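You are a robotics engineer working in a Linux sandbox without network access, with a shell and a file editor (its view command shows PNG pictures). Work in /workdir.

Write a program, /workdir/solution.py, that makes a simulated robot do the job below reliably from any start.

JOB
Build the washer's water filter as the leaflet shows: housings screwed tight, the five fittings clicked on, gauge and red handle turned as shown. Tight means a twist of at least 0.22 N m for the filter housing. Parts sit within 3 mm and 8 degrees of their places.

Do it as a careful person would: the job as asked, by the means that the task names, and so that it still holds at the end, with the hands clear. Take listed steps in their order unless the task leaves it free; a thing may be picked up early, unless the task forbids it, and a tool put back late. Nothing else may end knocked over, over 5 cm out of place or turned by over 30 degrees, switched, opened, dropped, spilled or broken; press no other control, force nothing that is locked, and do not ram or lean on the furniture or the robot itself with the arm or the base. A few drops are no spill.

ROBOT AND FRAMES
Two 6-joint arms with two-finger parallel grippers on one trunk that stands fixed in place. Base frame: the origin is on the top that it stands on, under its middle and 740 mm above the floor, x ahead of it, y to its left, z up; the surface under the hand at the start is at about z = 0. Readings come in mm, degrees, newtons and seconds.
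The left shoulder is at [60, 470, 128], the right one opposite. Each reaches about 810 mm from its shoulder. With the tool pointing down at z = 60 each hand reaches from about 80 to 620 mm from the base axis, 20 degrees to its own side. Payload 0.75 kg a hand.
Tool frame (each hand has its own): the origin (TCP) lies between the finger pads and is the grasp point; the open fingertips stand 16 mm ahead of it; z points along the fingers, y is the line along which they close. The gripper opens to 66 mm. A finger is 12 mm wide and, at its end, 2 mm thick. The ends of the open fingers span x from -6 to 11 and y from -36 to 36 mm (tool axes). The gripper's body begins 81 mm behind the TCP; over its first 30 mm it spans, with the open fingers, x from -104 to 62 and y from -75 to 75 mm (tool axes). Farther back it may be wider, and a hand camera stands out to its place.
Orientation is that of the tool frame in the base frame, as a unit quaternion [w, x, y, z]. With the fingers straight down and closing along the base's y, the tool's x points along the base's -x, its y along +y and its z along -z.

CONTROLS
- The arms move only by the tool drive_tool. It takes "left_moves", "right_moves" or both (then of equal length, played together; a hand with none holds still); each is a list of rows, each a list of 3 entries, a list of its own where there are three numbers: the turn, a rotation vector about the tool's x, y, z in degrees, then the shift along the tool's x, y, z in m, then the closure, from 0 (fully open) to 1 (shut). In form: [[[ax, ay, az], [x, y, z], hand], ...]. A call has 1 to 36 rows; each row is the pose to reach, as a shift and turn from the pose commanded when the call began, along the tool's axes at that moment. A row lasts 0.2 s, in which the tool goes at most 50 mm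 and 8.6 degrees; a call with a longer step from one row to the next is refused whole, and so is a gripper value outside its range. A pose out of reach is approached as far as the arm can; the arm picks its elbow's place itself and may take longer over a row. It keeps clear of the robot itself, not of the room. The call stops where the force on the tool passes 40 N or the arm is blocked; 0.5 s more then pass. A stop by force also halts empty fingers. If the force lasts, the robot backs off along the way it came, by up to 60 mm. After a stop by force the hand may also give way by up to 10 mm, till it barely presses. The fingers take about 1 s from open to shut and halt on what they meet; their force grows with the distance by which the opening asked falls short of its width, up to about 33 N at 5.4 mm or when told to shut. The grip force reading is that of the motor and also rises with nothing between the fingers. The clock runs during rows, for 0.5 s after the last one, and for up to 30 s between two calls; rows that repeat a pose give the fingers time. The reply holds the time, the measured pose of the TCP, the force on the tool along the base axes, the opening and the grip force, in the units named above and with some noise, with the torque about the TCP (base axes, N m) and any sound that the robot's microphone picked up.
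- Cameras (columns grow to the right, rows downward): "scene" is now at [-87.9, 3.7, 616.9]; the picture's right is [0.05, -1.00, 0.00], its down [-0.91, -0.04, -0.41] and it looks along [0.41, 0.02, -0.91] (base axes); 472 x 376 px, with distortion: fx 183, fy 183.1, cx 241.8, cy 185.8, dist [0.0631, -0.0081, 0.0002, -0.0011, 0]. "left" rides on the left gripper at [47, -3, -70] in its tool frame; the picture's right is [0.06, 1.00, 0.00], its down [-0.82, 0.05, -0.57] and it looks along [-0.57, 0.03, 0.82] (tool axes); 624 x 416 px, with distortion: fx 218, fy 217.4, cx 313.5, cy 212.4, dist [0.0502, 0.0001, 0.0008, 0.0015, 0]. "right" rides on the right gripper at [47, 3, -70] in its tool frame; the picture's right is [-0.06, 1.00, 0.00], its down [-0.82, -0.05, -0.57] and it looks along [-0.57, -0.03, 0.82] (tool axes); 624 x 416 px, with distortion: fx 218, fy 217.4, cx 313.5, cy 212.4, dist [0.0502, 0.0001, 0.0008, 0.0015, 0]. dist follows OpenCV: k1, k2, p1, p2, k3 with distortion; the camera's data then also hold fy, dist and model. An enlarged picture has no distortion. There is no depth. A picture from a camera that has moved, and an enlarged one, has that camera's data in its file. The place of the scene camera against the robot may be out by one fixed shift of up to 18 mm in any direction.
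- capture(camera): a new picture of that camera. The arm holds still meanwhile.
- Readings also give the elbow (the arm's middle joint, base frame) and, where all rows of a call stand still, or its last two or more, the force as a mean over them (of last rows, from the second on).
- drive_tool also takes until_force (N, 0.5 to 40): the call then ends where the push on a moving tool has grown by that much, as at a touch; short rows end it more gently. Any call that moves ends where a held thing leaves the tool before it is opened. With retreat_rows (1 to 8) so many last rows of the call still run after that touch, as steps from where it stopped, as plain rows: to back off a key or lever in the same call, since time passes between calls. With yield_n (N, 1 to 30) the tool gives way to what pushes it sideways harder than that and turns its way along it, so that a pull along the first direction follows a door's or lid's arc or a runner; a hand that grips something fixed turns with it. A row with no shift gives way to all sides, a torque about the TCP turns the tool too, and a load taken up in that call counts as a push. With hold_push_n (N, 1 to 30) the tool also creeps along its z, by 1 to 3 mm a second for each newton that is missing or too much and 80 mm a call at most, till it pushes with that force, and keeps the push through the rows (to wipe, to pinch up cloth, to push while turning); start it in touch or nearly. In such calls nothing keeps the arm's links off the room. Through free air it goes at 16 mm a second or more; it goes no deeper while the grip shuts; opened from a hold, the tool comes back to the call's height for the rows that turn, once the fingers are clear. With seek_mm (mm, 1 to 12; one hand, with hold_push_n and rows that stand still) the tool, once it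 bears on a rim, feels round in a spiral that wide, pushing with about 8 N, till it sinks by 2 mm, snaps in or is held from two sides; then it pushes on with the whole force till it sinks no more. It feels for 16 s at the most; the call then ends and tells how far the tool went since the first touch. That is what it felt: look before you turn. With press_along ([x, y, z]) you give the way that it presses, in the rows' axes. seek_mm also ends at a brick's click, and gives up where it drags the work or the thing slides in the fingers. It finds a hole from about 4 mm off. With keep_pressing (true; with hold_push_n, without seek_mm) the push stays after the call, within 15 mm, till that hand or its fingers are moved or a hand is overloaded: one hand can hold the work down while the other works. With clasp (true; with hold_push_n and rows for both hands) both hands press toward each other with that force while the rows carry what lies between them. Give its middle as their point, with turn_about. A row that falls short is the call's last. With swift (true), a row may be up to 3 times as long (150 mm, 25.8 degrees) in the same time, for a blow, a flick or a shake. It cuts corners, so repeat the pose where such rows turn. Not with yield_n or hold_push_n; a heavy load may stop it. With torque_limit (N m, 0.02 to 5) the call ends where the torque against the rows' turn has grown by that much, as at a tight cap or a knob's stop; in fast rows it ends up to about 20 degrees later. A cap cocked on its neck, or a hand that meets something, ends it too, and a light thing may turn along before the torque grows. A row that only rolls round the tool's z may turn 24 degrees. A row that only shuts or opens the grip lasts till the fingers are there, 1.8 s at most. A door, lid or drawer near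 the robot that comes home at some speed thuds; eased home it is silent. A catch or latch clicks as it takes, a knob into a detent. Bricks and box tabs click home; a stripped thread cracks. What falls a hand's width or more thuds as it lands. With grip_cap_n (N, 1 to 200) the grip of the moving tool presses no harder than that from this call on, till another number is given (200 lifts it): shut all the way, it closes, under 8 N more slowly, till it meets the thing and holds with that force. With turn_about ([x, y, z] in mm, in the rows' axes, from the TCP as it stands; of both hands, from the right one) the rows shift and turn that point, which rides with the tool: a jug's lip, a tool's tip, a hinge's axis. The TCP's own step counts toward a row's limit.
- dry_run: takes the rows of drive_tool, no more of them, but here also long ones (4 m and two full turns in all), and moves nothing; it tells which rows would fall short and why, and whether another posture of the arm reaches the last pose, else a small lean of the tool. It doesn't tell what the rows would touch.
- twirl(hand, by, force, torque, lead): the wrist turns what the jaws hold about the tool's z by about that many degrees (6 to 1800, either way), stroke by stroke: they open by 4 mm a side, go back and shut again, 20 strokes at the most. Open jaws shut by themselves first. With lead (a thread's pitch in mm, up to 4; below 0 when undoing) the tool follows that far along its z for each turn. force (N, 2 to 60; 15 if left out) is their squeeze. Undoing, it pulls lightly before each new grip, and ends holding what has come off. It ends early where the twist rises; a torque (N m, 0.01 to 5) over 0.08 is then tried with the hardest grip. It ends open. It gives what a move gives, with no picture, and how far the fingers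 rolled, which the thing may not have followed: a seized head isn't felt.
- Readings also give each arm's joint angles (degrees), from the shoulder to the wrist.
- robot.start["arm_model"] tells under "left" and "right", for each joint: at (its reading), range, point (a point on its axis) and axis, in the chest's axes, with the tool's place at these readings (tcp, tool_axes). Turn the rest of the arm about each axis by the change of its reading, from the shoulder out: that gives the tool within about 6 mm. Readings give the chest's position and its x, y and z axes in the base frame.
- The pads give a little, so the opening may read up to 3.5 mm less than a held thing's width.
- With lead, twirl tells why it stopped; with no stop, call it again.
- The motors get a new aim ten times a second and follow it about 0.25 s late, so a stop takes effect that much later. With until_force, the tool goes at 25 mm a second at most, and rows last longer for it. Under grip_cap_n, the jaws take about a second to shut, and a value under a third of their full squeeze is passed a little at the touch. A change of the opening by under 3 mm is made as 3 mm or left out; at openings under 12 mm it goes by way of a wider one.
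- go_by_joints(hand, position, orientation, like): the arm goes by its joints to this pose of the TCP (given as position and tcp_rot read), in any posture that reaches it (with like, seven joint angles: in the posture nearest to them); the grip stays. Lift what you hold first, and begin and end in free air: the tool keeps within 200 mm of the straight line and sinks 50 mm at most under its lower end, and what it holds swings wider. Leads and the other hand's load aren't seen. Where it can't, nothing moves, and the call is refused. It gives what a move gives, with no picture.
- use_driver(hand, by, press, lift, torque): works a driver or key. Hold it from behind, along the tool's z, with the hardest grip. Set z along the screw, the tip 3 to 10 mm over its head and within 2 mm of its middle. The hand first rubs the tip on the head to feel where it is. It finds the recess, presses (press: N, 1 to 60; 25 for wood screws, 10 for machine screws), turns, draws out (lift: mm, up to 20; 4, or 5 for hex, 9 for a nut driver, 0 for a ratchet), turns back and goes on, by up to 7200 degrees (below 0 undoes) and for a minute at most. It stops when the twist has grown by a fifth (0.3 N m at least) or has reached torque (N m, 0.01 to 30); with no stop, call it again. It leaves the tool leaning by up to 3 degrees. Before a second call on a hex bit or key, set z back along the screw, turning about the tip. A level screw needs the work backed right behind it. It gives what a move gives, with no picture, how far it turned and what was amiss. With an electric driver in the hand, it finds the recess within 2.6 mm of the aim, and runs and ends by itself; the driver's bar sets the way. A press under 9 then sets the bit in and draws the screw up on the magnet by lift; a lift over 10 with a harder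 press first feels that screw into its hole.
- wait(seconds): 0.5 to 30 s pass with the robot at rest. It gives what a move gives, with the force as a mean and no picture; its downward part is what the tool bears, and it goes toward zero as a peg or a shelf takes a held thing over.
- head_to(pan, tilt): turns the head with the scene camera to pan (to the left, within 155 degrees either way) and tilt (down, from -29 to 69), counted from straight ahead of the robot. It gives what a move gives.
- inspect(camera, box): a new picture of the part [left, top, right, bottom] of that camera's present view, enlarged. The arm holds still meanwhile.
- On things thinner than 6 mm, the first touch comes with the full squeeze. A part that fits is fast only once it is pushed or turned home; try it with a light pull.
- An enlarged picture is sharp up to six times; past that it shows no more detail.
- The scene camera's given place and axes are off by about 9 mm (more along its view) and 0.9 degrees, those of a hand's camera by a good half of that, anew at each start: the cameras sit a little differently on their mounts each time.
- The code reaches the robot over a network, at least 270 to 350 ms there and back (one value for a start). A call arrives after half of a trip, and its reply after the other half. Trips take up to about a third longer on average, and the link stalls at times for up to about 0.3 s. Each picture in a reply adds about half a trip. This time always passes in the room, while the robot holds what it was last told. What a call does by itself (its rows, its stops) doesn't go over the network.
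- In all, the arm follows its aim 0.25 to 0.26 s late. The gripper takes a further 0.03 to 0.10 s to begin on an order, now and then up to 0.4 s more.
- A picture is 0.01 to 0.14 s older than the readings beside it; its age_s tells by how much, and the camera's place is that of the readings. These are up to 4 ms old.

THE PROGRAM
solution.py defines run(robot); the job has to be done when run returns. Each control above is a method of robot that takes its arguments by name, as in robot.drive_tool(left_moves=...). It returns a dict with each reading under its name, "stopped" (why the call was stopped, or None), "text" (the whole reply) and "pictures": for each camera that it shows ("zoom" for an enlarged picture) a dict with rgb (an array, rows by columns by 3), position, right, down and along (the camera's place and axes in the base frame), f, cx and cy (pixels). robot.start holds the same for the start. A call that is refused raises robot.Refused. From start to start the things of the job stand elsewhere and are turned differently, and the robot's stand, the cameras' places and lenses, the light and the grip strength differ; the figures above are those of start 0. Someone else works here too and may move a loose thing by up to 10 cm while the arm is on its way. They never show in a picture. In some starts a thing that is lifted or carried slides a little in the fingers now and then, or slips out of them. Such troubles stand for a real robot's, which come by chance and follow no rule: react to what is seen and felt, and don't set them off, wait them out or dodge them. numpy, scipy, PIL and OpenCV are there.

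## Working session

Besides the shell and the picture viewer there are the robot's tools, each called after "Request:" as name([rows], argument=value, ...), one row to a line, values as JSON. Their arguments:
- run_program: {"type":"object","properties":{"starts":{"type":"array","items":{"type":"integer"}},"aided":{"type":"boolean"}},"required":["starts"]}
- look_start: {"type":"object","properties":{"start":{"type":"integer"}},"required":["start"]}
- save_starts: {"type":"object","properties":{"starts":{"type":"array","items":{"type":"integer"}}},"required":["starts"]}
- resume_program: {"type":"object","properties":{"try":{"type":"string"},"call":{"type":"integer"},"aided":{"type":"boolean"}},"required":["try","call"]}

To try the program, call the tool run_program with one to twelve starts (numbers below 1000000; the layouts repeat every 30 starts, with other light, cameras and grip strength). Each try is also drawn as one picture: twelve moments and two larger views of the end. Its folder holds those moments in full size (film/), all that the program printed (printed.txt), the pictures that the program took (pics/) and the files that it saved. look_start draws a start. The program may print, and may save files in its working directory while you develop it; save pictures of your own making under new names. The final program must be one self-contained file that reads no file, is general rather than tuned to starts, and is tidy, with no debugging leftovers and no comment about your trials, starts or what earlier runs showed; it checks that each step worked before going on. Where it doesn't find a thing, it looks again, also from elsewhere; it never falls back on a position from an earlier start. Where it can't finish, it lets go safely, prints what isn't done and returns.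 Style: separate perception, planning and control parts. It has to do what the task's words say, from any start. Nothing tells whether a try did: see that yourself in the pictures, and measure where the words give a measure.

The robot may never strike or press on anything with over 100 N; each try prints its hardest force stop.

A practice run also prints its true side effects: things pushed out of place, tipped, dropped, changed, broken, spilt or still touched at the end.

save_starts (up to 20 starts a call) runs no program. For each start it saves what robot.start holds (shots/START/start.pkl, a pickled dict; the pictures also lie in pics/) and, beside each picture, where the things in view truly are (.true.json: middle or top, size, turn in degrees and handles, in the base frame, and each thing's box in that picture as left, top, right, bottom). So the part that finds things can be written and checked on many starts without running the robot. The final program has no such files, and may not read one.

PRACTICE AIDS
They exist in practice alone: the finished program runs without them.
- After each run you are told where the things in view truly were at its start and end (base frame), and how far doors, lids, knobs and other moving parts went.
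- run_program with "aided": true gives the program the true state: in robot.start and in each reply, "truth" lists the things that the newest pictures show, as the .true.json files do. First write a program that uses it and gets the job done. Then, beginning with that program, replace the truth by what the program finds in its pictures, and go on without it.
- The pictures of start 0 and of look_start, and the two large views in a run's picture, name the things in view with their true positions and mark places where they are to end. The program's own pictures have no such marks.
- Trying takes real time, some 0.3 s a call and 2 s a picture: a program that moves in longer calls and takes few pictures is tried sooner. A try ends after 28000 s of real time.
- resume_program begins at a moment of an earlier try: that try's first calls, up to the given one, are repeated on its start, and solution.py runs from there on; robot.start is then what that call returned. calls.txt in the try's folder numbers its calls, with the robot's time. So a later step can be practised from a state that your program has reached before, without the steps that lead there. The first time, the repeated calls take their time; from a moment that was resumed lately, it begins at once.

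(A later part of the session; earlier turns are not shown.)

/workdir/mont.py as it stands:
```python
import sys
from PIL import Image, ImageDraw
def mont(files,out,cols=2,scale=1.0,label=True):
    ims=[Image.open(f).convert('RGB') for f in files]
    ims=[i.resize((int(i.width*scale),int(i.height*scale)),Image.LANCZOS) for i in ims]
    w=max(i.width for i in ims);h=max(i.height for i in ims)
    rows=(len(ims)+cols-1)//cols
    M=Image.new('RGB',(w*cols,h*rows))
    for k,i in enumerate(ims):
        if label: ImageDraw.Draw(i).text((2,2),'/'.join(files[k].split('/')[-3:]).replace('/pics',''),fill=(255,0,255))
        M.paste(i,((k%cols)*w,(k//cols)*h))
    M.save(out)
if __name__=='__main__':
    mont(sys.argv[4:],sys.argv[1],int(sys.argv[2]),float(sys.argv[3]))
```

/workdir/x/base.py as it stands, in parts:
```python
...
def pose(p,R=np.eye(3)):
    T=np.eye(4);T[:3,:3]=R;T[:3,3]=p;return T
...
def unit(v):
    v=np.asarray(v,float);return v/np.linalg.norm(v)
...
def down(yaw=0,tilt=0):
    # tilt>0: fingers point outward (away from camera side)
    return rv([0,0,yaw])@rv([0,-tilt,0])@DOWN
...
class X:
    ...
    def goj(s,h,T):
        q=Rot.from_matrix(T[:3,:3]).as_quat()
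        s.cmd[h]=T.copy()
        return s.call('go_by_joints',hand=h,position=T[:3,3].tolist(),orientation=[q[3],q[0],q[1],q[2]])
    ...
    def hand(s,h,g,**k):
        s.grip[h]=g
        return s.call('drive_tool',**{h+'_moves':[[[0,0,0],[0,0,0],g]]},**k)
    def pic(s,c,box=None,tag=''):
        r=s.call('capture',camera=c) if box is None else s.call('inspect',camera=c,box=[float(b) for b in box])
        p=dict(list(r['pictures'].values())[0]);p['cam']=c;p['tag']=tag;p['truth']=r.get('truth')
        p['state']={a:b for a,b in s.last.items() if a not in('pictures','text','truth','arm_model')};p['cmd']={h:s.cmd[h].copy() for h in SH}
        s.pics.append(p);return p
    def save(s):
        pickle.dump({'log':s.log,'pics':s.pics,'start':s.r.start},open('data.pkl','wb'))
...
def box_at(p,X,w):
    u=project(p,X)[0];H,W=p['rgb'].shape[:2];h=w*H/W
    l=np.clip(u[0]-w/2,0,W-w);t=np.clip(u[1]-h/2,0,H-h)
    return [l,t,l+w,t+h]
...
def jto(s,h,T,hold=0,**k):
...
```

Request:
run_program(starts=[0,7], aided=true)

```text
start 0: the program ran to its end; ended at 258 s after 175 calls; force stops 0; side effects: none; picture: runs/006_start0/film.png
truly, at the start (base frame, mm): filter manifold middle [209.0, 7.0, 34.0], turned -107.0 degrees; sealing collar middle [389.0, 377.0, 5.0], turned -160.0 degrees; sediment cartridge middle [129.0, -248.0, 46.0], turned 86.0 degrees; sealing collar middle [281.0, 355.0, 5.0], turned -132.0 degrees; carbon cartridge middle [432.0, 68.0, 46.0], turned -35.0 degrees; sealing collar middle [370.0, 223.0, 5.0], turned 127.0 degrees; resin cartridge middle [380.0, -140.0, 46.0], turned 62.0 degrees; filter housing middle [489.0, 262.0, 27.0], turned 9.0 degrees; filter housing middle [80.0, 280.0, 27.0], turned -42.0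 degrees; filter housing middle [439.0, 482.0, 27.0], turned -87.0 degrees; inlet coupling middle [360.0, -81.0, 13.0], turned -8.0 degrees; outlet coupling middle [257.0, -341.0, 13.0], turned -41.0 degrees; valve handle middle [295.0, -249.0, 12.0], turned -137.0 degrees; bleed cap middle [456.0, -222.0, 10.0], turned -34.0 degrees; pressure gauge middle [389.0, -276.0, 17.0], turned 112.0 degrees; filter leaflet middle [623.0, -65.0, 133.0], turned -89.0 degrees
truly, at the end (base frame, mm): filter manifold middle [209.0, 7.0, 34.0], turned -107.0 degrees; sealing collar middle [389.0, 377.0, 5.0], turned -160.0 degrees; sediment cartridge middle [129.0, -248.0, 46.0], turned 86.0 degrees; sealing collar middle [281.0, 355.0, 5.0], turned -132.0 degrees; carbon cartridge middle [432.0, 68.0, 46.0], turned -35.0 degrees; sealing collar middle [370.0, 223.0, 5.0], turned 127.0 degrees; resin cartridge middle [380.0, -140.0, 46.0], turned 62.0 degrees; filter housing middle [489.0, 262.0, 27.0], turned 9.0 degrees; filter housing middle [80.0, 280.0, 27.0], turned -42.0 degrees; filter housing middle [439.0, 482.0, 27.0], turned -87.0 degrees; inlet coupling middle [360.0, -81.0, 13.0], turned -8.0 degrees; outlet coupling middle [257.0, -341.0, 13.0], turned -41.0 degrees; valve handle middle [295.0, -249.0, 12.0], turned -137.0 degrees; bleed cap middle [456.0, -222.0, 10.0], turned -34.0 degrees; pressure gauge middle [389.0, -276.0, 17.0], turned 112.0 degrees; filter leaflet middle [623.0, -65.0, 133.0], turned -89.0 degrees

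start 7: the program ran to its end; ended at 259 s after 174 calls; force stops 0; side effects: none; picture: runs/006_start7/film.png
truly, at the start (base frame, mm): filter manifold middle [275.0, -26.0, 34.0], turned -90.0 degrees; sealing collar middle [11.0, 102.0, 5.0], turned 116.0 degrees; sediment cartridge middle [257.0, -258.0, 46.0], turned -88.0 degrees; sealing collar middle [34.0, 268.0, 5.0], turned -34.0 degrees; carbon cartridge middle [27.0, -267.0, 46.0], turned -10.0 degrees; sealing collar middle [232.0, 236.0, 5.0], turned 131.0 degrees; resin cartridge middle [393.0, -192.0, 46.0], turned -56.0 degrees; filter housing middle [423.0, -85.0, 27.0], turned -21.0 degrees; filter housing middle [381.0, 319.0, 27.0], turned 46.0 degrees; filter housing middle [212.0, 368.0, 27.0], turned -81.0 degrees; inlet coupling middle [475.0, -434.0, 13.0], turned 80.0 degrees; outlet coupling middle [195.0, -289.0, 13.0], turned -37.0 degrees; valve handle middle [362.0, -276.0, 12.0], turned -105.0 degrees; bleed cap middle [385.0, -424.0, 10.0], turned 112.0 degrees; pressure gauge middle [106.0, -97.0, 17.0], turned 93.0 degrees; filter leaflet middle [625.0, 49.0, 133.0], turned -94.0 degrees
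truly, at the end (base frame, mm): filter manifold middle [275.0, -26.0, 34.0], turned -90.0 degrees; sealing collar middle [11.0, 102.0, 5.0], turned 116.0 degrees; sediment cartridge middle [257.0, -258.0, 46.0], turned -88.0 degrees; sealing collar middle [34.0, 268.0, 5.0], turned -34.0 degrees; carbon cartridge middle [27.0, -267.0, 46.0], turned -10.0 degrees; sealing collar middle [232.0, 236.0, 5.0], turned 131.0 degrees; resin cartridge middle [393.0, -192.0, 46.0], turned -56.0 degrees; filter housing middle [423.0, -85.0, 27.0], turned -21.0 degrees; filter housing middle [381.0, 319.0, 27.0], turned 46.0 degrees; filter housing middle [212.0, 368.0, 27.0], turned -81.0 degrees; inlet coupling middle [475.0, -434.0, 13.0], turned 80.0 degrees; outlet coupling middle [195.0, -289.0, 13.0], turned -37.0 degrees; valve handle middle [362.0, -276.0, 12.0], turned -105.0 degrees; bleed cap middle [385.0, -424.0, 10.0], turned 112.0 degrees; pressure gauge middle [106.0, -97.0, 17.0], turned 93.0 degrees; filter leaflet middle [625.0, 49.0, 133.0], turned -94.0 degrees
```

```bash
cd /workdir; cat runs/006_start0/steps.txt
```

```text
0 [262. -60. 160.] [-0.1 -2.9 -5.9] [-0.07  0.3   0.73  0.2   0.07 -0.07] [-6.4, -13.4, -3.2]
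0 [264. -60. 160.] [ 0.6 -2.  -6.5] [ 0.15  0.32  0.81  0.2  -0.02  0.15] [-7.5, -12.9, -3.1]
0 [266. -60. 160.] [ 2.9 -1.8 -6.5] [ 0.18  0.33  0.79  0.2  -0.12  0.18] [-6.7, -12.5, -3.7]
0 [268. -60. 160.] [ 4.9 -2.  -6.3] [ 0.2   0.24  0.98  0.2  -0.22  0.2 ] [-6.9, -12.8, -3.8]
0 [270. -60. 160.] [ 7.3 -1.3 -5.9] [ 0.12  0.35  0.67  0.2  -0.13  0.12] [-8.0, -13.8, -5.4]
0 [268. -60. 160.] [ 7.8 -1.3 -6. ] [-0.1   0.54  0.38  0.2  -0.02 -0.1 ] [-3.9, -7.5, -0.6]
0 [266. -60. 160.] [ 7.5 -1.1 -6. ] [-0.32  0.83 -0.01  0.2   0.08 -0.32] [-1.7, -4.2, -0.6]
0 [264. -60. 160.] [ 5.9 -0.4 -6.2] [-0.35  1.02 -0.19  0.2   0.18 -0.45] [4.3, 7.0, 3.5]
0 [262. -60. 160.] [ 4.3 -1.1 -8.4] [-0.37  1.2  -0.07  0.2   0.17 -0.47] [4.2, 7.5, 5.0]
0 [260. -60. 160.] [ 1.7 -0.6 -9.6] [-0.3   1.38 -0.15  0.2   0.17 -0.3 ] [5.2, 8.7, 3.4]
0 [258. -60. 160.] [  0.1  -0.3 -10.2] [-0.32  1.56 -0.23  0.2   0.17 -0.32] [4.7, 9.2, 3.9]
0 [256. -60. 160.] [ -1.8   0.  -11.7] [-0.35  1.64 -0.2   0.2   0.06 -0.35] [5.3, 10.0, 4.3]
0 [254. -60. 160.] [ -5.    0.3 -13.8] [-0.18  1.82 -0.07  0.2  -0.05 -0.18] [6.1, 11.4, 3.2]
0 [252. -60. 160.] [ -7.1   1.1 -14.2] [-0.01  1.99 -0.23  0.    0.04 -0.11] [6.3, 10.5, 3.4]
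0 [250. -60. 160.] [ -8.6   0.8 -15. ] [-0.14  2.16 -0.29 -0.    0.13 -0.24] [5.7, 12.3, 3.1]
0 [252. -60. 160.] [ -8.7   0.6 -15. ] [ 0.09  1.89  0.07  0.   -0.06 -0.01] [4.4, 7.8, 0.6]
0 [254. -60. 160.] [ -8.7   0.7 -14.8] [ 0.32  1.72  0.33  0.   -0.05  0.22] [-0.1, 0.0, -3.0]
0 [256. -60. 160.] [ -6.9  -0.2 -14.6] [ 0.35  1.54  0.5   0.   -0.14  0.35] [-0.4, -0.8, -3.5]
0 [258. -60. 160.] [ -5.1  -1.1 -14.4] [ 0.28  1.36  0.77  0.   -0.23  0.38] [-4.0, -6.7, -5.3]
0 [260. -60. 160.] [ -3.5  -1.8 -14. ] [ 0.3   1.18  0.95  0.   -0.23  0.4 ] [-4.2, -5.7, -5.1]
1 [260. -58. 160.] [ -2.3   0.1 -10.8] [ 0.19  0.81  0.92  0.   -0.23  0.29] [-6.1, -10.4, -4.9]
1 [260. -56. 160.] [-1.7  1.4 -7.8] [ 0.08  0.44  0.89  0.   -0.23  0.18] [-5.5, -12.0, -4.0]
1 [260. -54. 160.] [-1.4  2.5 -6. ] [-0.02  0.06  1.17 -0.   -0.33  0.08] [-6.8, -12.9, -5.5]
1 [260. -52. 160.] [-0.3  4.8 -6.4] [-0.13  0.28  0.96  0.   -0.24 -0.03] [-6.6, -13.9, -4.1]
1 [260. -50. 160.] [ 0.3  6.8 -6.4] [-0.24  0.3   0.85 -0.   -0.25 -0.14] [-5.8, -13.9, -4.6]
1 [260. -52. 160.] [ 0.3  7.  -6.3] [-0.13  0.68  0.16  0.   -0.04 -0.03] [-0.8, -2.4, 0.2]
1 [260. -54. 160.] [ 0.1  6.6 -6.9] [-0.02  1.06 -0.23 -0.    0.17  0.08] [4.2, 6.5, 4.3]
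1 [260. -56. 160.] [-0.4  5.2 -9. ] [ 0.08  1.44 -0.41  0.    0.37  0.18] [4.0, 9.6, 5.2]
1 [260. -58. 160.] [ -0.7   3.3 -12.9] [ 0.19  1.81 -0.28  0.    0.27  0.19] [4.6, 11.2, 3.4]
1 [260. -60. 160.] [  0.2   1.7 -14.6] [ 0.1   2.18 -0.45  0.    0.27  0.2 ] [4.6, 12.9, 3.6]
1 [260. -62. 160.] [ -0.2  -0.8 -18.6] [ 0.11  2.55 -0.22  0.    0.06  0.21] [5.8, 15.9, 2.6]
1 [260. -64. 160.] [ -0.2  -2.7 -19.2] [ 0.13  2.62 -0.17  0.    0.06  0.23] [6.4, 15.8, 2.1]
1 [260. -66. 160.] [ -0.7  -3.9 -18.2] [ 0.24  2.58 -0.33  0.    0.24  0.34] [7.4, 14.8, 2.2]
1 [260. -68. 160.] [ -1.   -6.2 -18.6] [ 0.25  2.55 -0.17  0.    0.13  0.25] [7.0, 15.1, 1.4]
1 [260. -70. 160.] [ -0.4  -8.8 -18.1] [ 0.17  2.51 -0.22  0.    0.21  0.17] [6.9, 15.0, 3.2]
1 [260. -68. 160.] [ -0.5  -9.  -18.3] [-0.05  2.15  0.43  0.   -0.07  0.05] [1.4, 2.5, -3.9]
1 [260. -66. 160.] [ -0.7  -8.2 -17.6] [-0.06  1.78  0.87  0.   -0.26 -0.06] [-1.7, -5.8, -5.3]
1 [260. -64. 160.] [  0.2  -6.2 -14.7] [-0.17  1.32  0.83  0.   -0.34 -0.17] [-4.0, -7.2, -4.8]
1 [260. -62. 160.] [ -0.1  -4.3 -11.3] [-0.09  0.95  0.78  0.   -0.24 -0.09] [-5.0, -9.7, -5.7]
1 [260. -60. 160.] [-0.2 -2.6 -8.8] [-0.1   0.58  0.85  0.   -0.23 -0.1 ] [-5.3, -11.8, -4.8]
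2 [260. -60. 162.] [-0.4 -2.3 -7.6] [-0.1   0.72  0.87  0.   -0.29 -0.1 ] [-4.6, -11.0, -5.7]
2 [260. -60. 164.] [-0.5 -2.4 -6.7] [-0.1   0.76  1.   -0.   -0.46 -0.1 ] [-5.7, -10.6, -4.7]
2 [260. -60. 166.] [-0.5 -2.2 -4.2] [-0.1   0.8   0.82 -0.   -0.32 -0.1 ] [-3.9, -10.5, -6.3]
2 [260. -60. 168.] [-0.8 -2.5 -2.6] [-0.1   0.83  0.96 -0.   -0.29 -0.1 ] [-4.8, -10.3, -6.1]
2 [260. -60. 170.] [-0.5 -2.9 -1.1] [-0.1   0.86  0.89  0.   -0.25 -0.1 ] [-4.2, -9.3, -5.2]
2 [260. -60. 168.] [-0.4 -2.7 -0.8] [-0.1   0.83  0.56 -0.    0.21 -0.1 ] [-1.8, -6.0, -2.1]
2 [260. -60. 166.] [-0.1 -1.3 -0.7] [ 0.    0.8   0.22 -0.    0.18 -0.1 ] [-0.5, -0.6, 1.5]
2 [260. -60. 164.] [ 0.4 -0.2 -1. ] [ 0.    0.76 -0.1  -0.    0.24 -0.1 ] [2.1, 3.6, 3.9]
2 [260. -60. 162.] [ 0.5  0.4 -1.3] [ 0.    0.72 -0.43  0.    0.31 -0.1 ] [-0.1, 0.9, 4.6]
2 [260. -60. 160.] [ 0.6  1.  -2.3] [ 0.    0.68 -0.55  0.    0.37  0.  ] [2.0, 3.8, 5.9]
2 [260. -60. 158.] [ 0.9  1.  -3.5] [ 0.    0.64 -0.67  0.    0.43  0.  ] [2.0, 3.1, 5.3]
2 [260. -60. 156.] [ 0.6  0.6 -6.3] [ 0.    0.69 -0.49  0.    0.29  0.  ] [1.9, 4.0, 6.1]
2 [260. -60. 154.] [ 0.7  1.2 -7. ] [ 0.    0.65 -0.7   0.    0.35  0.  ] [1.8, 2.7, 4.9]
2 [260. -60. 152.] [  0.2   0.1 -10.9] [ 0.    0.6  -0.31 -0.    0.21  0.  ] [1.7, 3.4, 5.4]
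2 [260. -60. 150.] [  0.3   0.3 -11.4] [ 0.    0.54 -0.51 -0.    0.37  0.  ] [1.4, 2.1, 4.6]
2 [260. -60. 152.] [  0.2   0.4 -11.4] [ 0.    0.6  -0.21 -0.    0.01  0.  ] [-1.8, -3.7, 0.2]
2 [260. -60. 154.] [  0.    0.  -11.6] [ 0.    0.65  0.1   0.   -0.15  0.  ] [1.0, 0.9, 0.2]
2 [260. -60. 156.] [ -0.6  -1.3 -11.8] [ 0.    0.69  0.41  0.   -0.11  0.  ] [-4.4, -8.6, -3.5]
2 [260. -60. 158.] [ -0.9  -1.9 -11.6] [ 0.    0.74  0.73  0.   -0.27  0.  ] [-4.4, -9.9, -4.8]
2 [260. -60. 160.] [-1.1 -1.7 -9.3] [ 0.    0.88  0.65  0.   -0.13  0.  ] [-4.1, -11.0, -4.7]
[-0.8 -1.4 -8.7] [-0.7, -2.7, -0.7]
[-0.9 -1.2 -8.6] [-1.1, -2.9, -0.5]
[-0.9 -1.  -8.5] [-1.0, -2.6, -1.7]
[-1.  -0.9 -8.5] [0.2, -1.9, -1.4]
every row is in reach
right hand would fall short: row 1 (row 1: the arm is stretched; short by 478.0 mm and 0.0 degrees; no clear posture reaches the last pose from here)
```

```bash
cd /workdir; P=runs/006_start0/pics; python3 mont.py v/a.png 3 1 $(ls $P/*zoom.png | tail -n +2 | head -6) $(ls $P/*_right.png | tail -n +2 | head -3)
```

```text
(no output)
```

View /workdir/v/a.png

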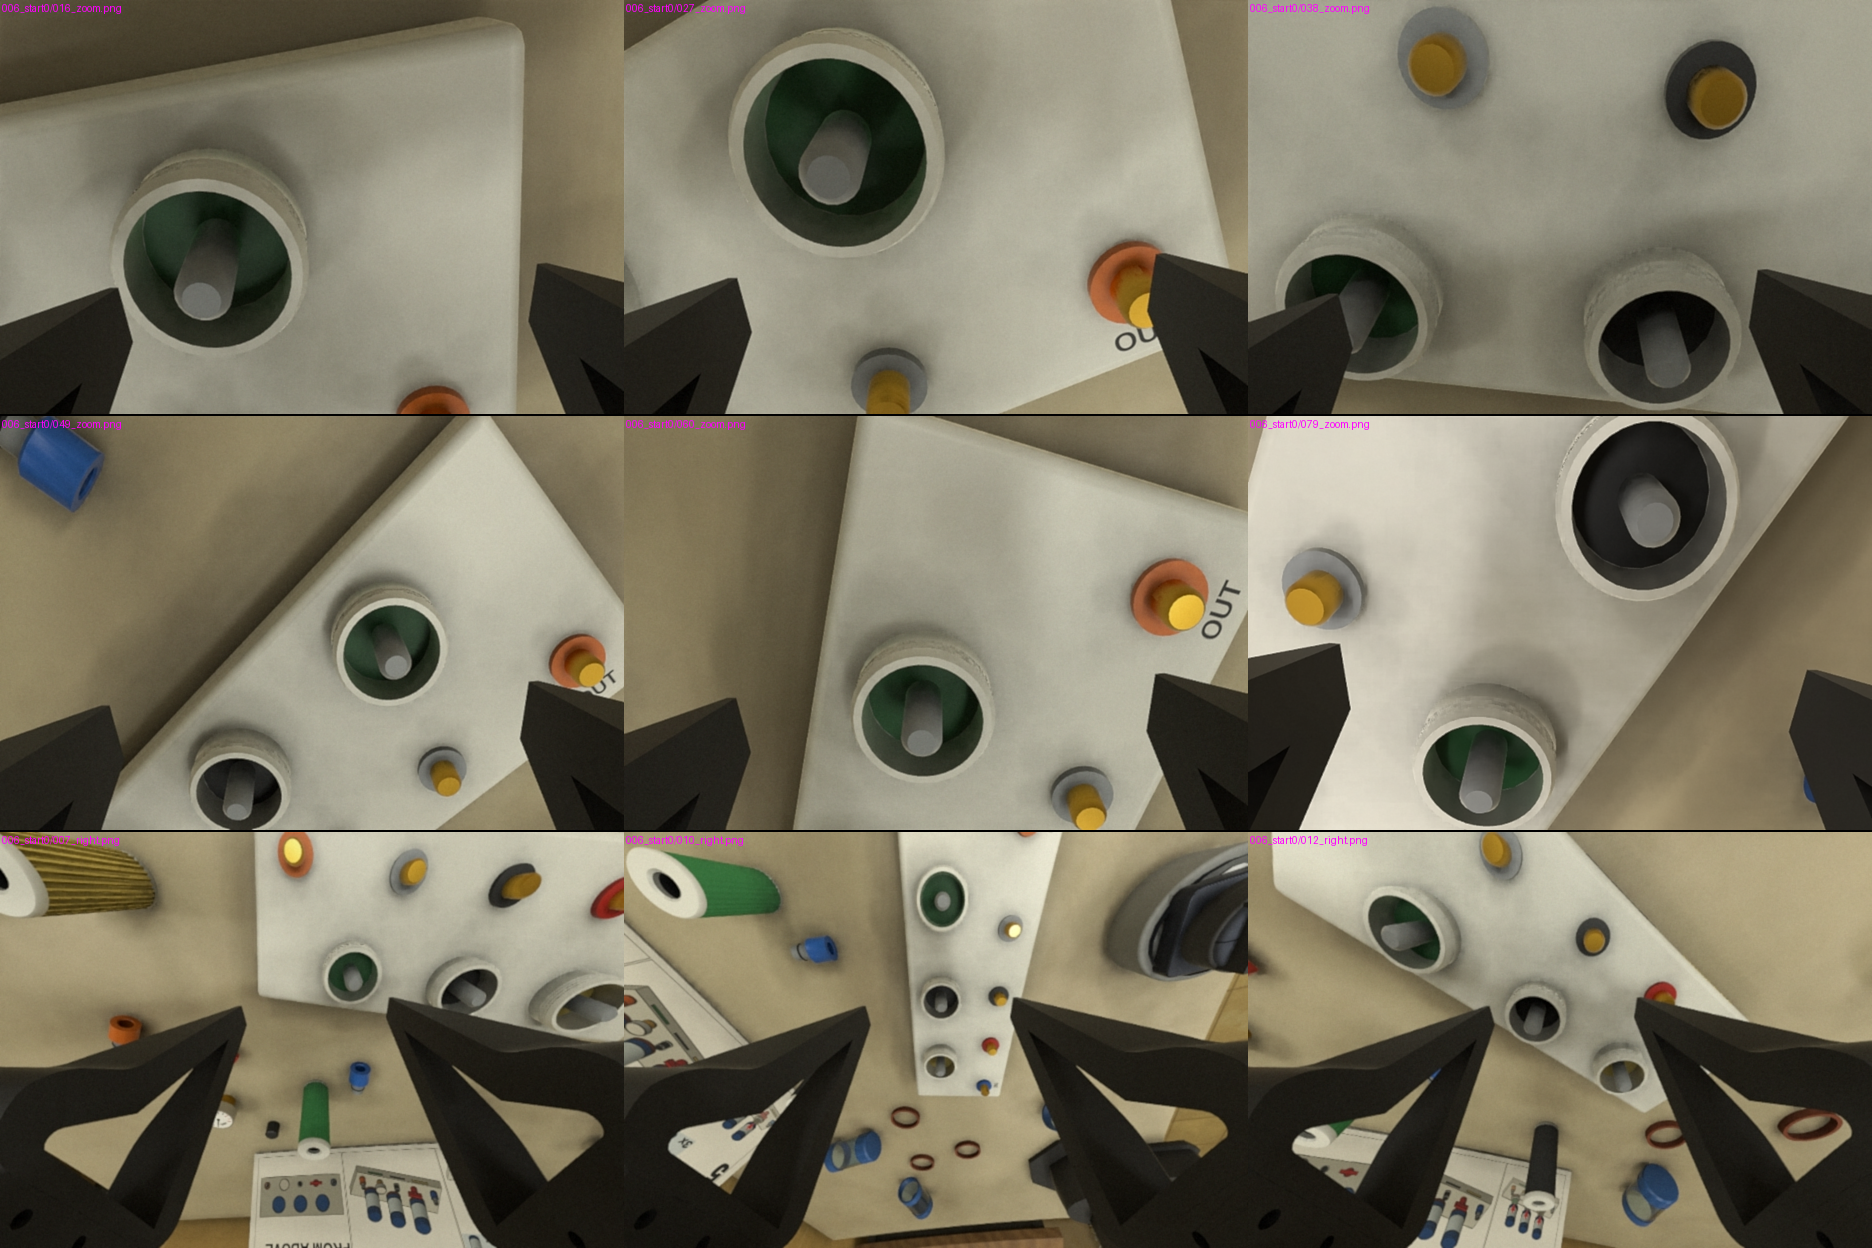

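```bash
cd /workdir; cat > x/e3.py <<'EOF'
def look(x,h,tgt,yaw,tilt,d,w=200,tag=''):
    R=down(yaw,tilt);l=R@unit([-0.2,0,1]);cam=np.array(tgt)-l*d
    T=pose(cam-R@[47,0,-70],R);x.jto(h,T,hold=1)
    p=x.pic(h,tag=tag+'_wide');x.pic(h,box_at(p,tgt,w),tag=tag)
def run(robot):
    x=X(robot)
    x.goj('left',pose([250,400,260],down(0)))
    x.goj('right',pose([200,-420,200],down(0)))
    for h in ('left','right'):
        for g in (0,0.3,0.6,1):
            x.hand(h,g)
            x.pic(h,tag='fing');x.pic(h,[190,110,440,277],tag='fingz')
        x.hand(h,0)
    # gripper seen by the other hand
    x.goj('left',pose([250,130,250],down(0)))
    x.goj('right',pose([250,-200,300],down(90,55)))
    x.pic('right',tag='grip');x.pic('right',[170,60,450,250],tag='grip')
    x.jto('left',pose([250,130,250],down(-90)));x.pic('right',tag='grip');x.pic('right',[170,60,450,250],tag='grip')
    x.jto('right',pose([250,-350,250],down(30,0)))
    x.jto('left',pose([300,400,200],down(0)))
    h='left'
    look(x,h,[439,482,27],0,0,190,240,'housing')
    look(x,h,[439,482,27],-70,20,190,240,'housing')
    look(x,h,[439,482,27],70,20,190,240,'housing')
    look(x,h,[281,355,5],0,0,150,170,'collar')
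    look(x,h,[281,355,5],0,30,150,170,'collar')
    x.jto('left',pose([250,400,260],down(0)))
    h='right'
    look(x,h,[257,-341,12],49,0,150,150,'coupling')
    look(x,h,[257,-341,12],-41,30,150,150,'coupling')
    look(x,h,[295,-249,12],43,0,150,150,'handle')
    look(x,h,[295,-249,12],-40,30,160,150,'handle')
    look(x,h,[295,-249,12],110,30,160,150,'handle')
    look(x,h,[389,-276,17],20,40,190,130,'gauge')
    look(x,h,[456,-222,10],20,40,220,104,'cap')
    x.jto(h,pose([300,-250,180],down(40,20)))
    look(x,h,[380,-140,46],40,40,220,200,'cart')
    x.jto(h,pose([250,-250,220],down(40,20)))
    look(x,h,[209,-70,45],73,45,200,200,'mani')
    x.save()
EOF
cat x/base.py x/e3.py > solution.py
```

```text
(no output)
```

Request:
run_program(starts=[0], aided=true)

```text
start 0: the program ran to its end; ended at 105 s after 83 calls; force stops 0; side effects: none; picture: runs/007_start0/film.png
truly, at the start (base frame, mm): filter manifold middle [209.0, 7.0, 34.0], turned -107.0 degrees; sealing collar middle [389.0, 377.0, 5.0], turned -160.0 degrees; sediment cartridge middle [129.0, -248.0, 46.0], turned 86.0 degrees; sealing collar middle [281.0, 355.0, 5.0], turned -132.0 degrees; carbon cartridge middle [432.0, 68.0, 46.0], turned -35.0 degrees; sealing collar middle [370.0, 223.0, 5.0], turned 127.0 degrees; resin cartridge middle [380.0, -140.0, 46.0], turned 62.0 degrees; filter housing middle [489.0, 262.0, 27.0], turned 9.0 degrees; filter housing middle [80.0, 280.0, 27.0], turned -42.0 degrees; filter housing middle [439.0, 482.0, 27.0], turned -87.0 degrees; inlet coupling middle [360.0, -81.0, 13.0], turned -8.0 degrees; outlet coupling middle [257.0, -341.0, 13.0], turned -41.0 degrees; valve handle middle [295.0, -249.0, 12.0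], turned -137.0 degrees; bleed cap middle [456.0, -222.0, 10.0], turned -34.0 degrees; pressure gauge middle [389.0, -276.0, 17.0], turned 112.0 degrees; filter leaflet middle [623.0, -65.0, 133.0], turned -89.0 degrees
truly, at the end (base frame, mm): filter manifold middle [209.0, 7.0, 34.0], turned -107.0 degrees; sealing collar middle [389.0, 377.0, 5.0], turned -160.0 degrees; sediment cartridge middle [129.0, -248.0, 46.0], turned 86.0 degrees; sealing collar middle [316.0, 418.0, 5.0], turned -132.0 degrees; carbon cartridge middle [432.0, 68.0, 46.0], turned -35.0 degrees; sealing collar middle [370.0, 223.0, 5.0], turned 127.0 degrees; resin cartridge middle [380.0, -140.0, 46.0], turned 62.0 degrees; filter housing middle [489.0, 262.0, 27.0], turned 9.0 degrees; filter housing middle [80.0, 280.0, 27.0], turned -42.0 degrees; filter housing middle [439.0, 482.0, 27.0], turned -87.0 degrees; inlet coupling middle [360.0, -81.0, 13.0], turned -8.0 degrees; outlet coupling middle [257.0, -341.0, 13.0], turned -41.0 degrees; valve handle middle [295.0, -249.0, 12.0], turned -137.0 degrees; bleed cap middle [456.0, -222.0, 10.0], turned -34.0 degrees; filter leaflet middle [623.0, -65.0, 133.0], turned -89.0 degrees
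```

```bash
cd /workdir; python3 - <<'EOF'
import pickle,cv2,numpy as np
d=pickle.load(open('runs/007_start0/data.pkl','rb'))
def sheet(ps,out,cols,sc=1):
    ims=[]
    for i,p in ps:
        im=cv2.resize(p['rgb'],None,fx=sc,fy=sc,interpolation=cv2.INTER_AREA)[...,::-1].copy();cv2.putText(im,f"{i} {p['tag']}",(3,14),0,0.5,(255,0,255));ims.append(im)
    while len(ims)%cols: ims.append(ims[0]*0)
    cv2.imwrite(out,np.vstack([np.hstack(ims[i:i+cols]) for i in range(0,len(ims),cols)]))
P=list(enumerate(d['pics']))
sheet([(i,p) for i,p in P if p['tag']=='grip']+[P[1],P[7]],'v/a.png',3)
sheet([(i,p) for i,p in P[20:] if not p['tag'].endswith('wide')],'v/b.png',4,0.75)
EOF
```

```text
Traceback (most recent call last):
  File "<stdin>", line 10, in <module>
  File "<stdin>", line 8, in sheet
ValueError: all the input array dimensions except for the concatenation axis must match exactly, but along dimension 0, the array at index 0 has size 416 and the array at index 1 has size 414
```

View /workdir/v/a.png

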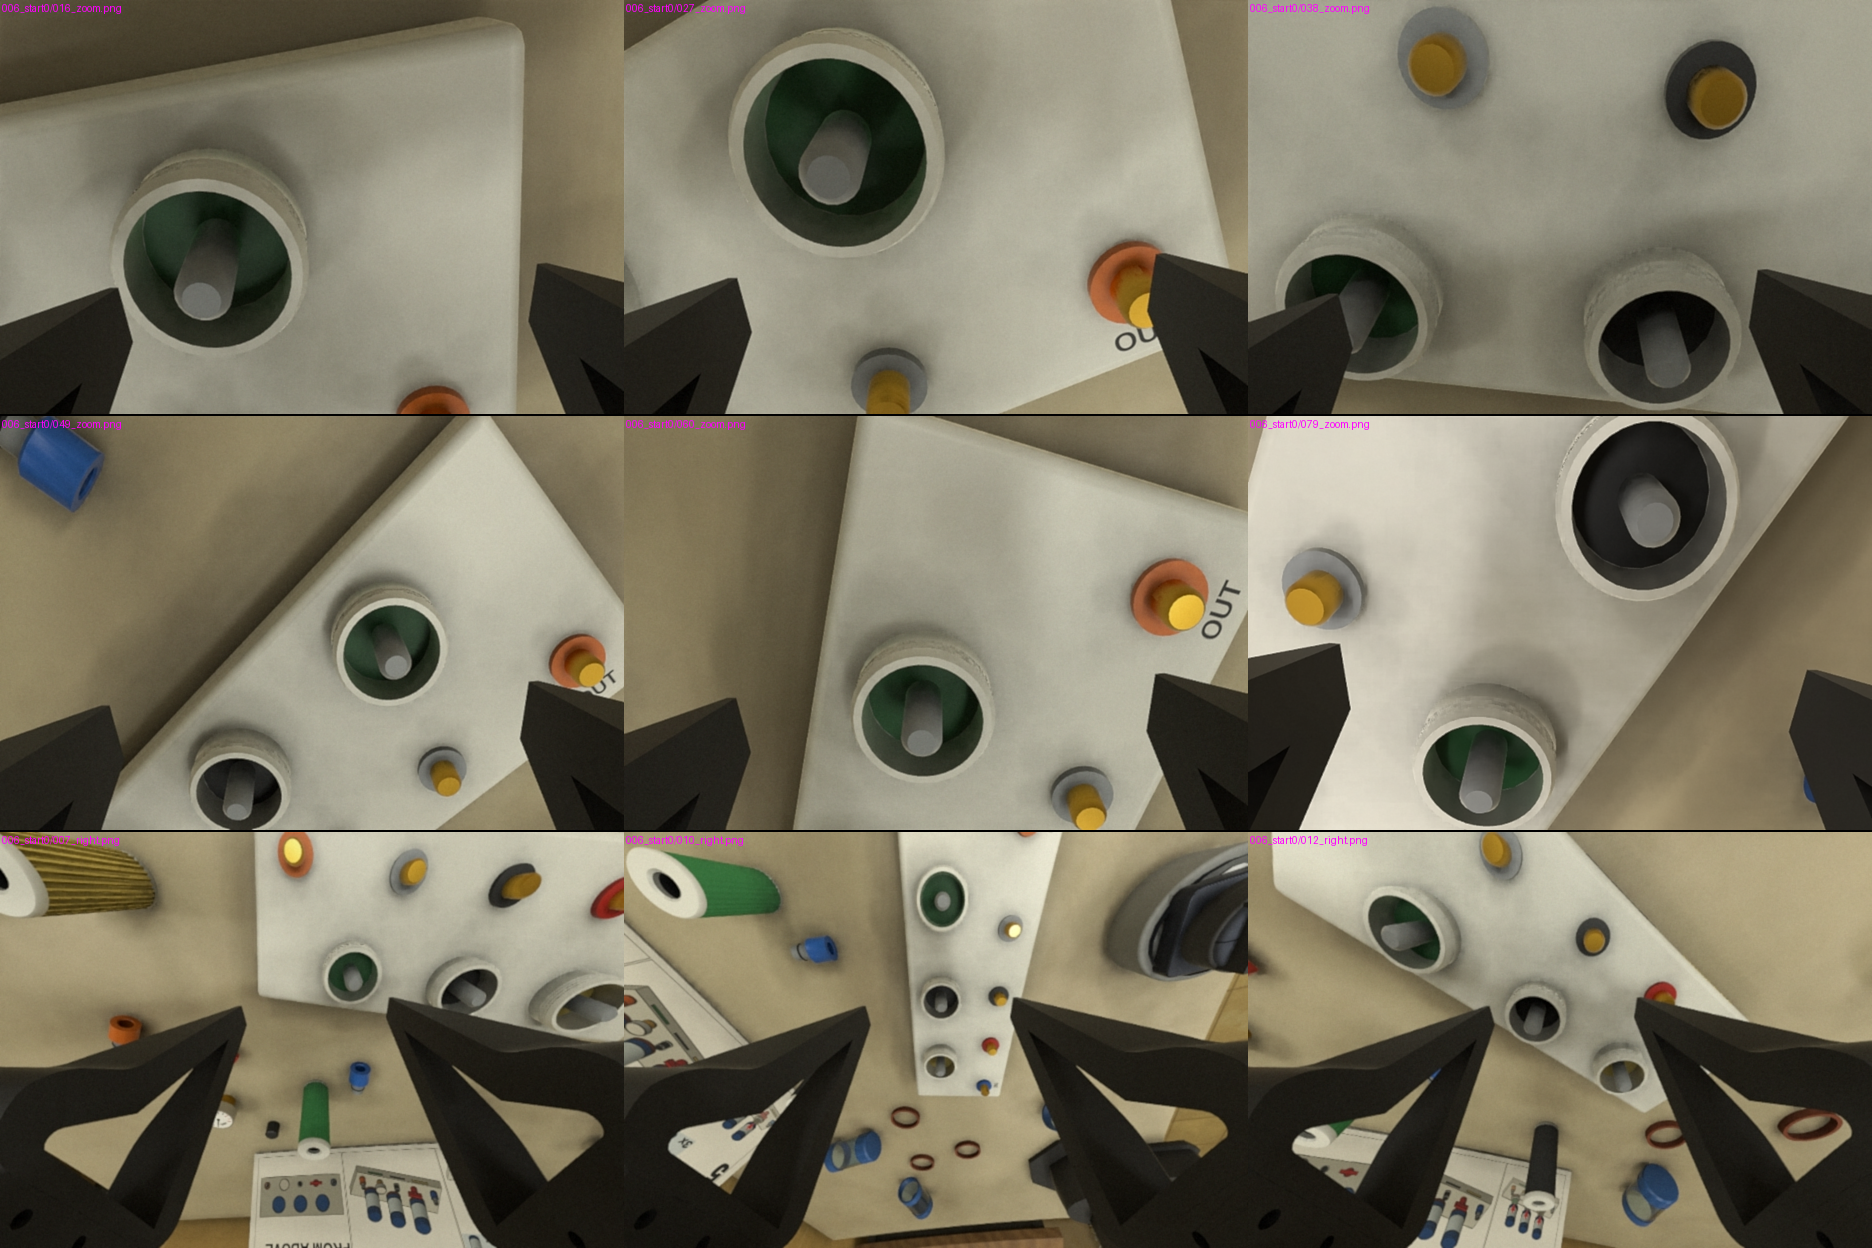

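View /workdir/v/b.png

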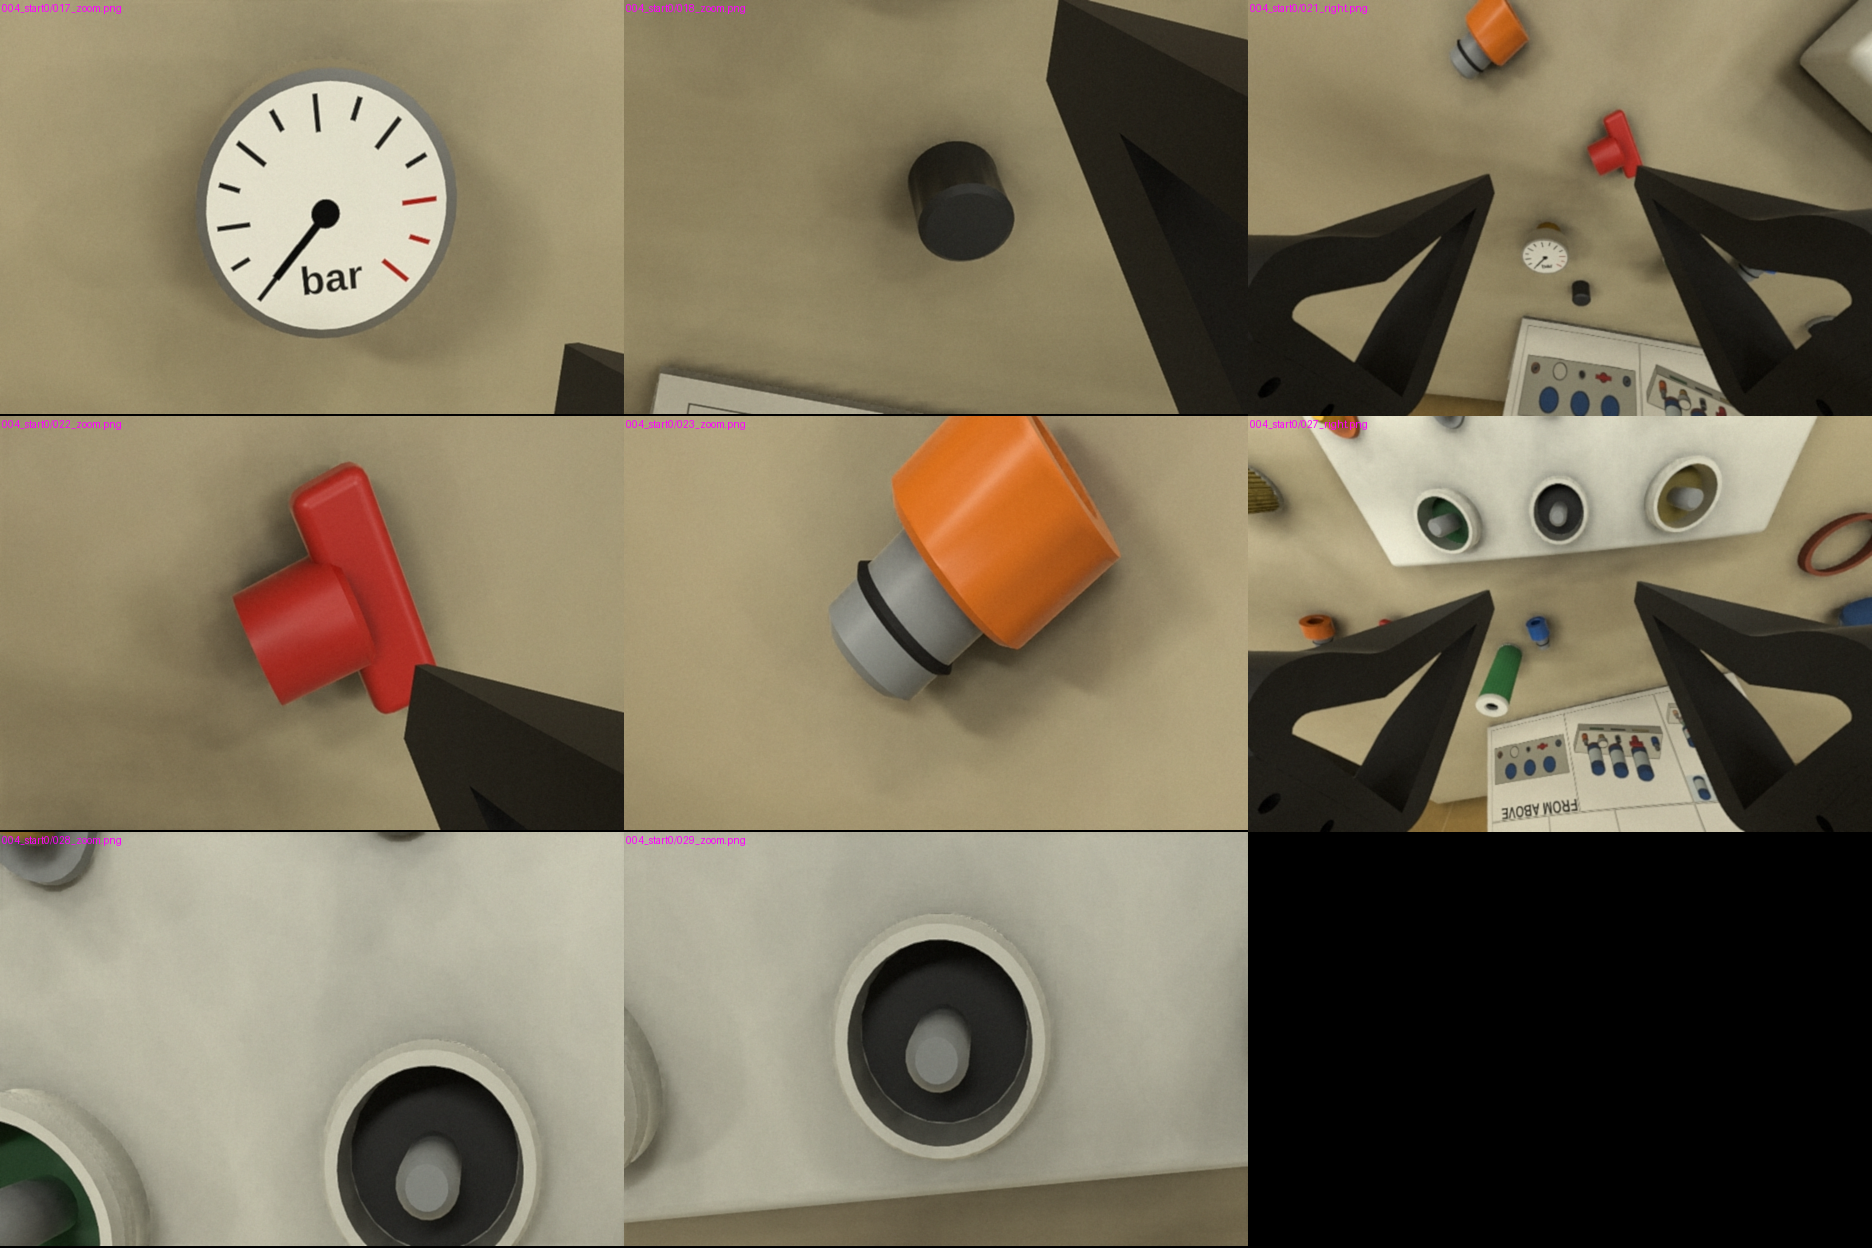

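```bash
cd /workdir
cat > sheet.py <<'EOF'
import pickle,cv2,numpy as np
def sheet(ims,out,cols,sc=1,labels=None):
    ims=[cv2.resize(np.ascontiguousarray(i),None,fx=sc,fy=sc,interpolation=cv2.INTER_AREA if sc<=1 else cv2.INTER_CUBIC) for i in ims]
    h=max(i.shape[0] for i in ims);w=max(i.shape[1] for i in ims)
    M=np.zeros((h*((len(ims)+cols-1)//cols),w*cols,3),np.uint8)
    for k,i in enumerate(ims):
        i=i[...,::-1].copy()
        if labels: cv2.putText(i,str(labels[k]),(3,14),0,0.5,(255,0,255))
        M[k//cols*h:k//cols*h+i.shape[0],k%cols*w:k%cols*w+i.shape[1]]=i
    cv2.imwrite(out,M)
EOF
python3 - <<'EOF'
import pickle
from sheet import sheet
d=pickle.load(open('runs/007_start0/data.pkl','rb'))
P=list(enumerate(d['pics']))
def S(ps,*a): sheet([p['rgb'] for i,p in ps],*a,labels=[f"{i} {p['tag']}" for i,p in ps])
S([(i,p) for i,p in P if p['tag']=='grip']+[P[1],P[7]],'v/c.png',3,1)
S([(i,p) for i,p in P[20:] if not p['tag'].endswith('wide')],'v/d.png',4,0.72)
print('ok')
EOF
```

```text
ok
```

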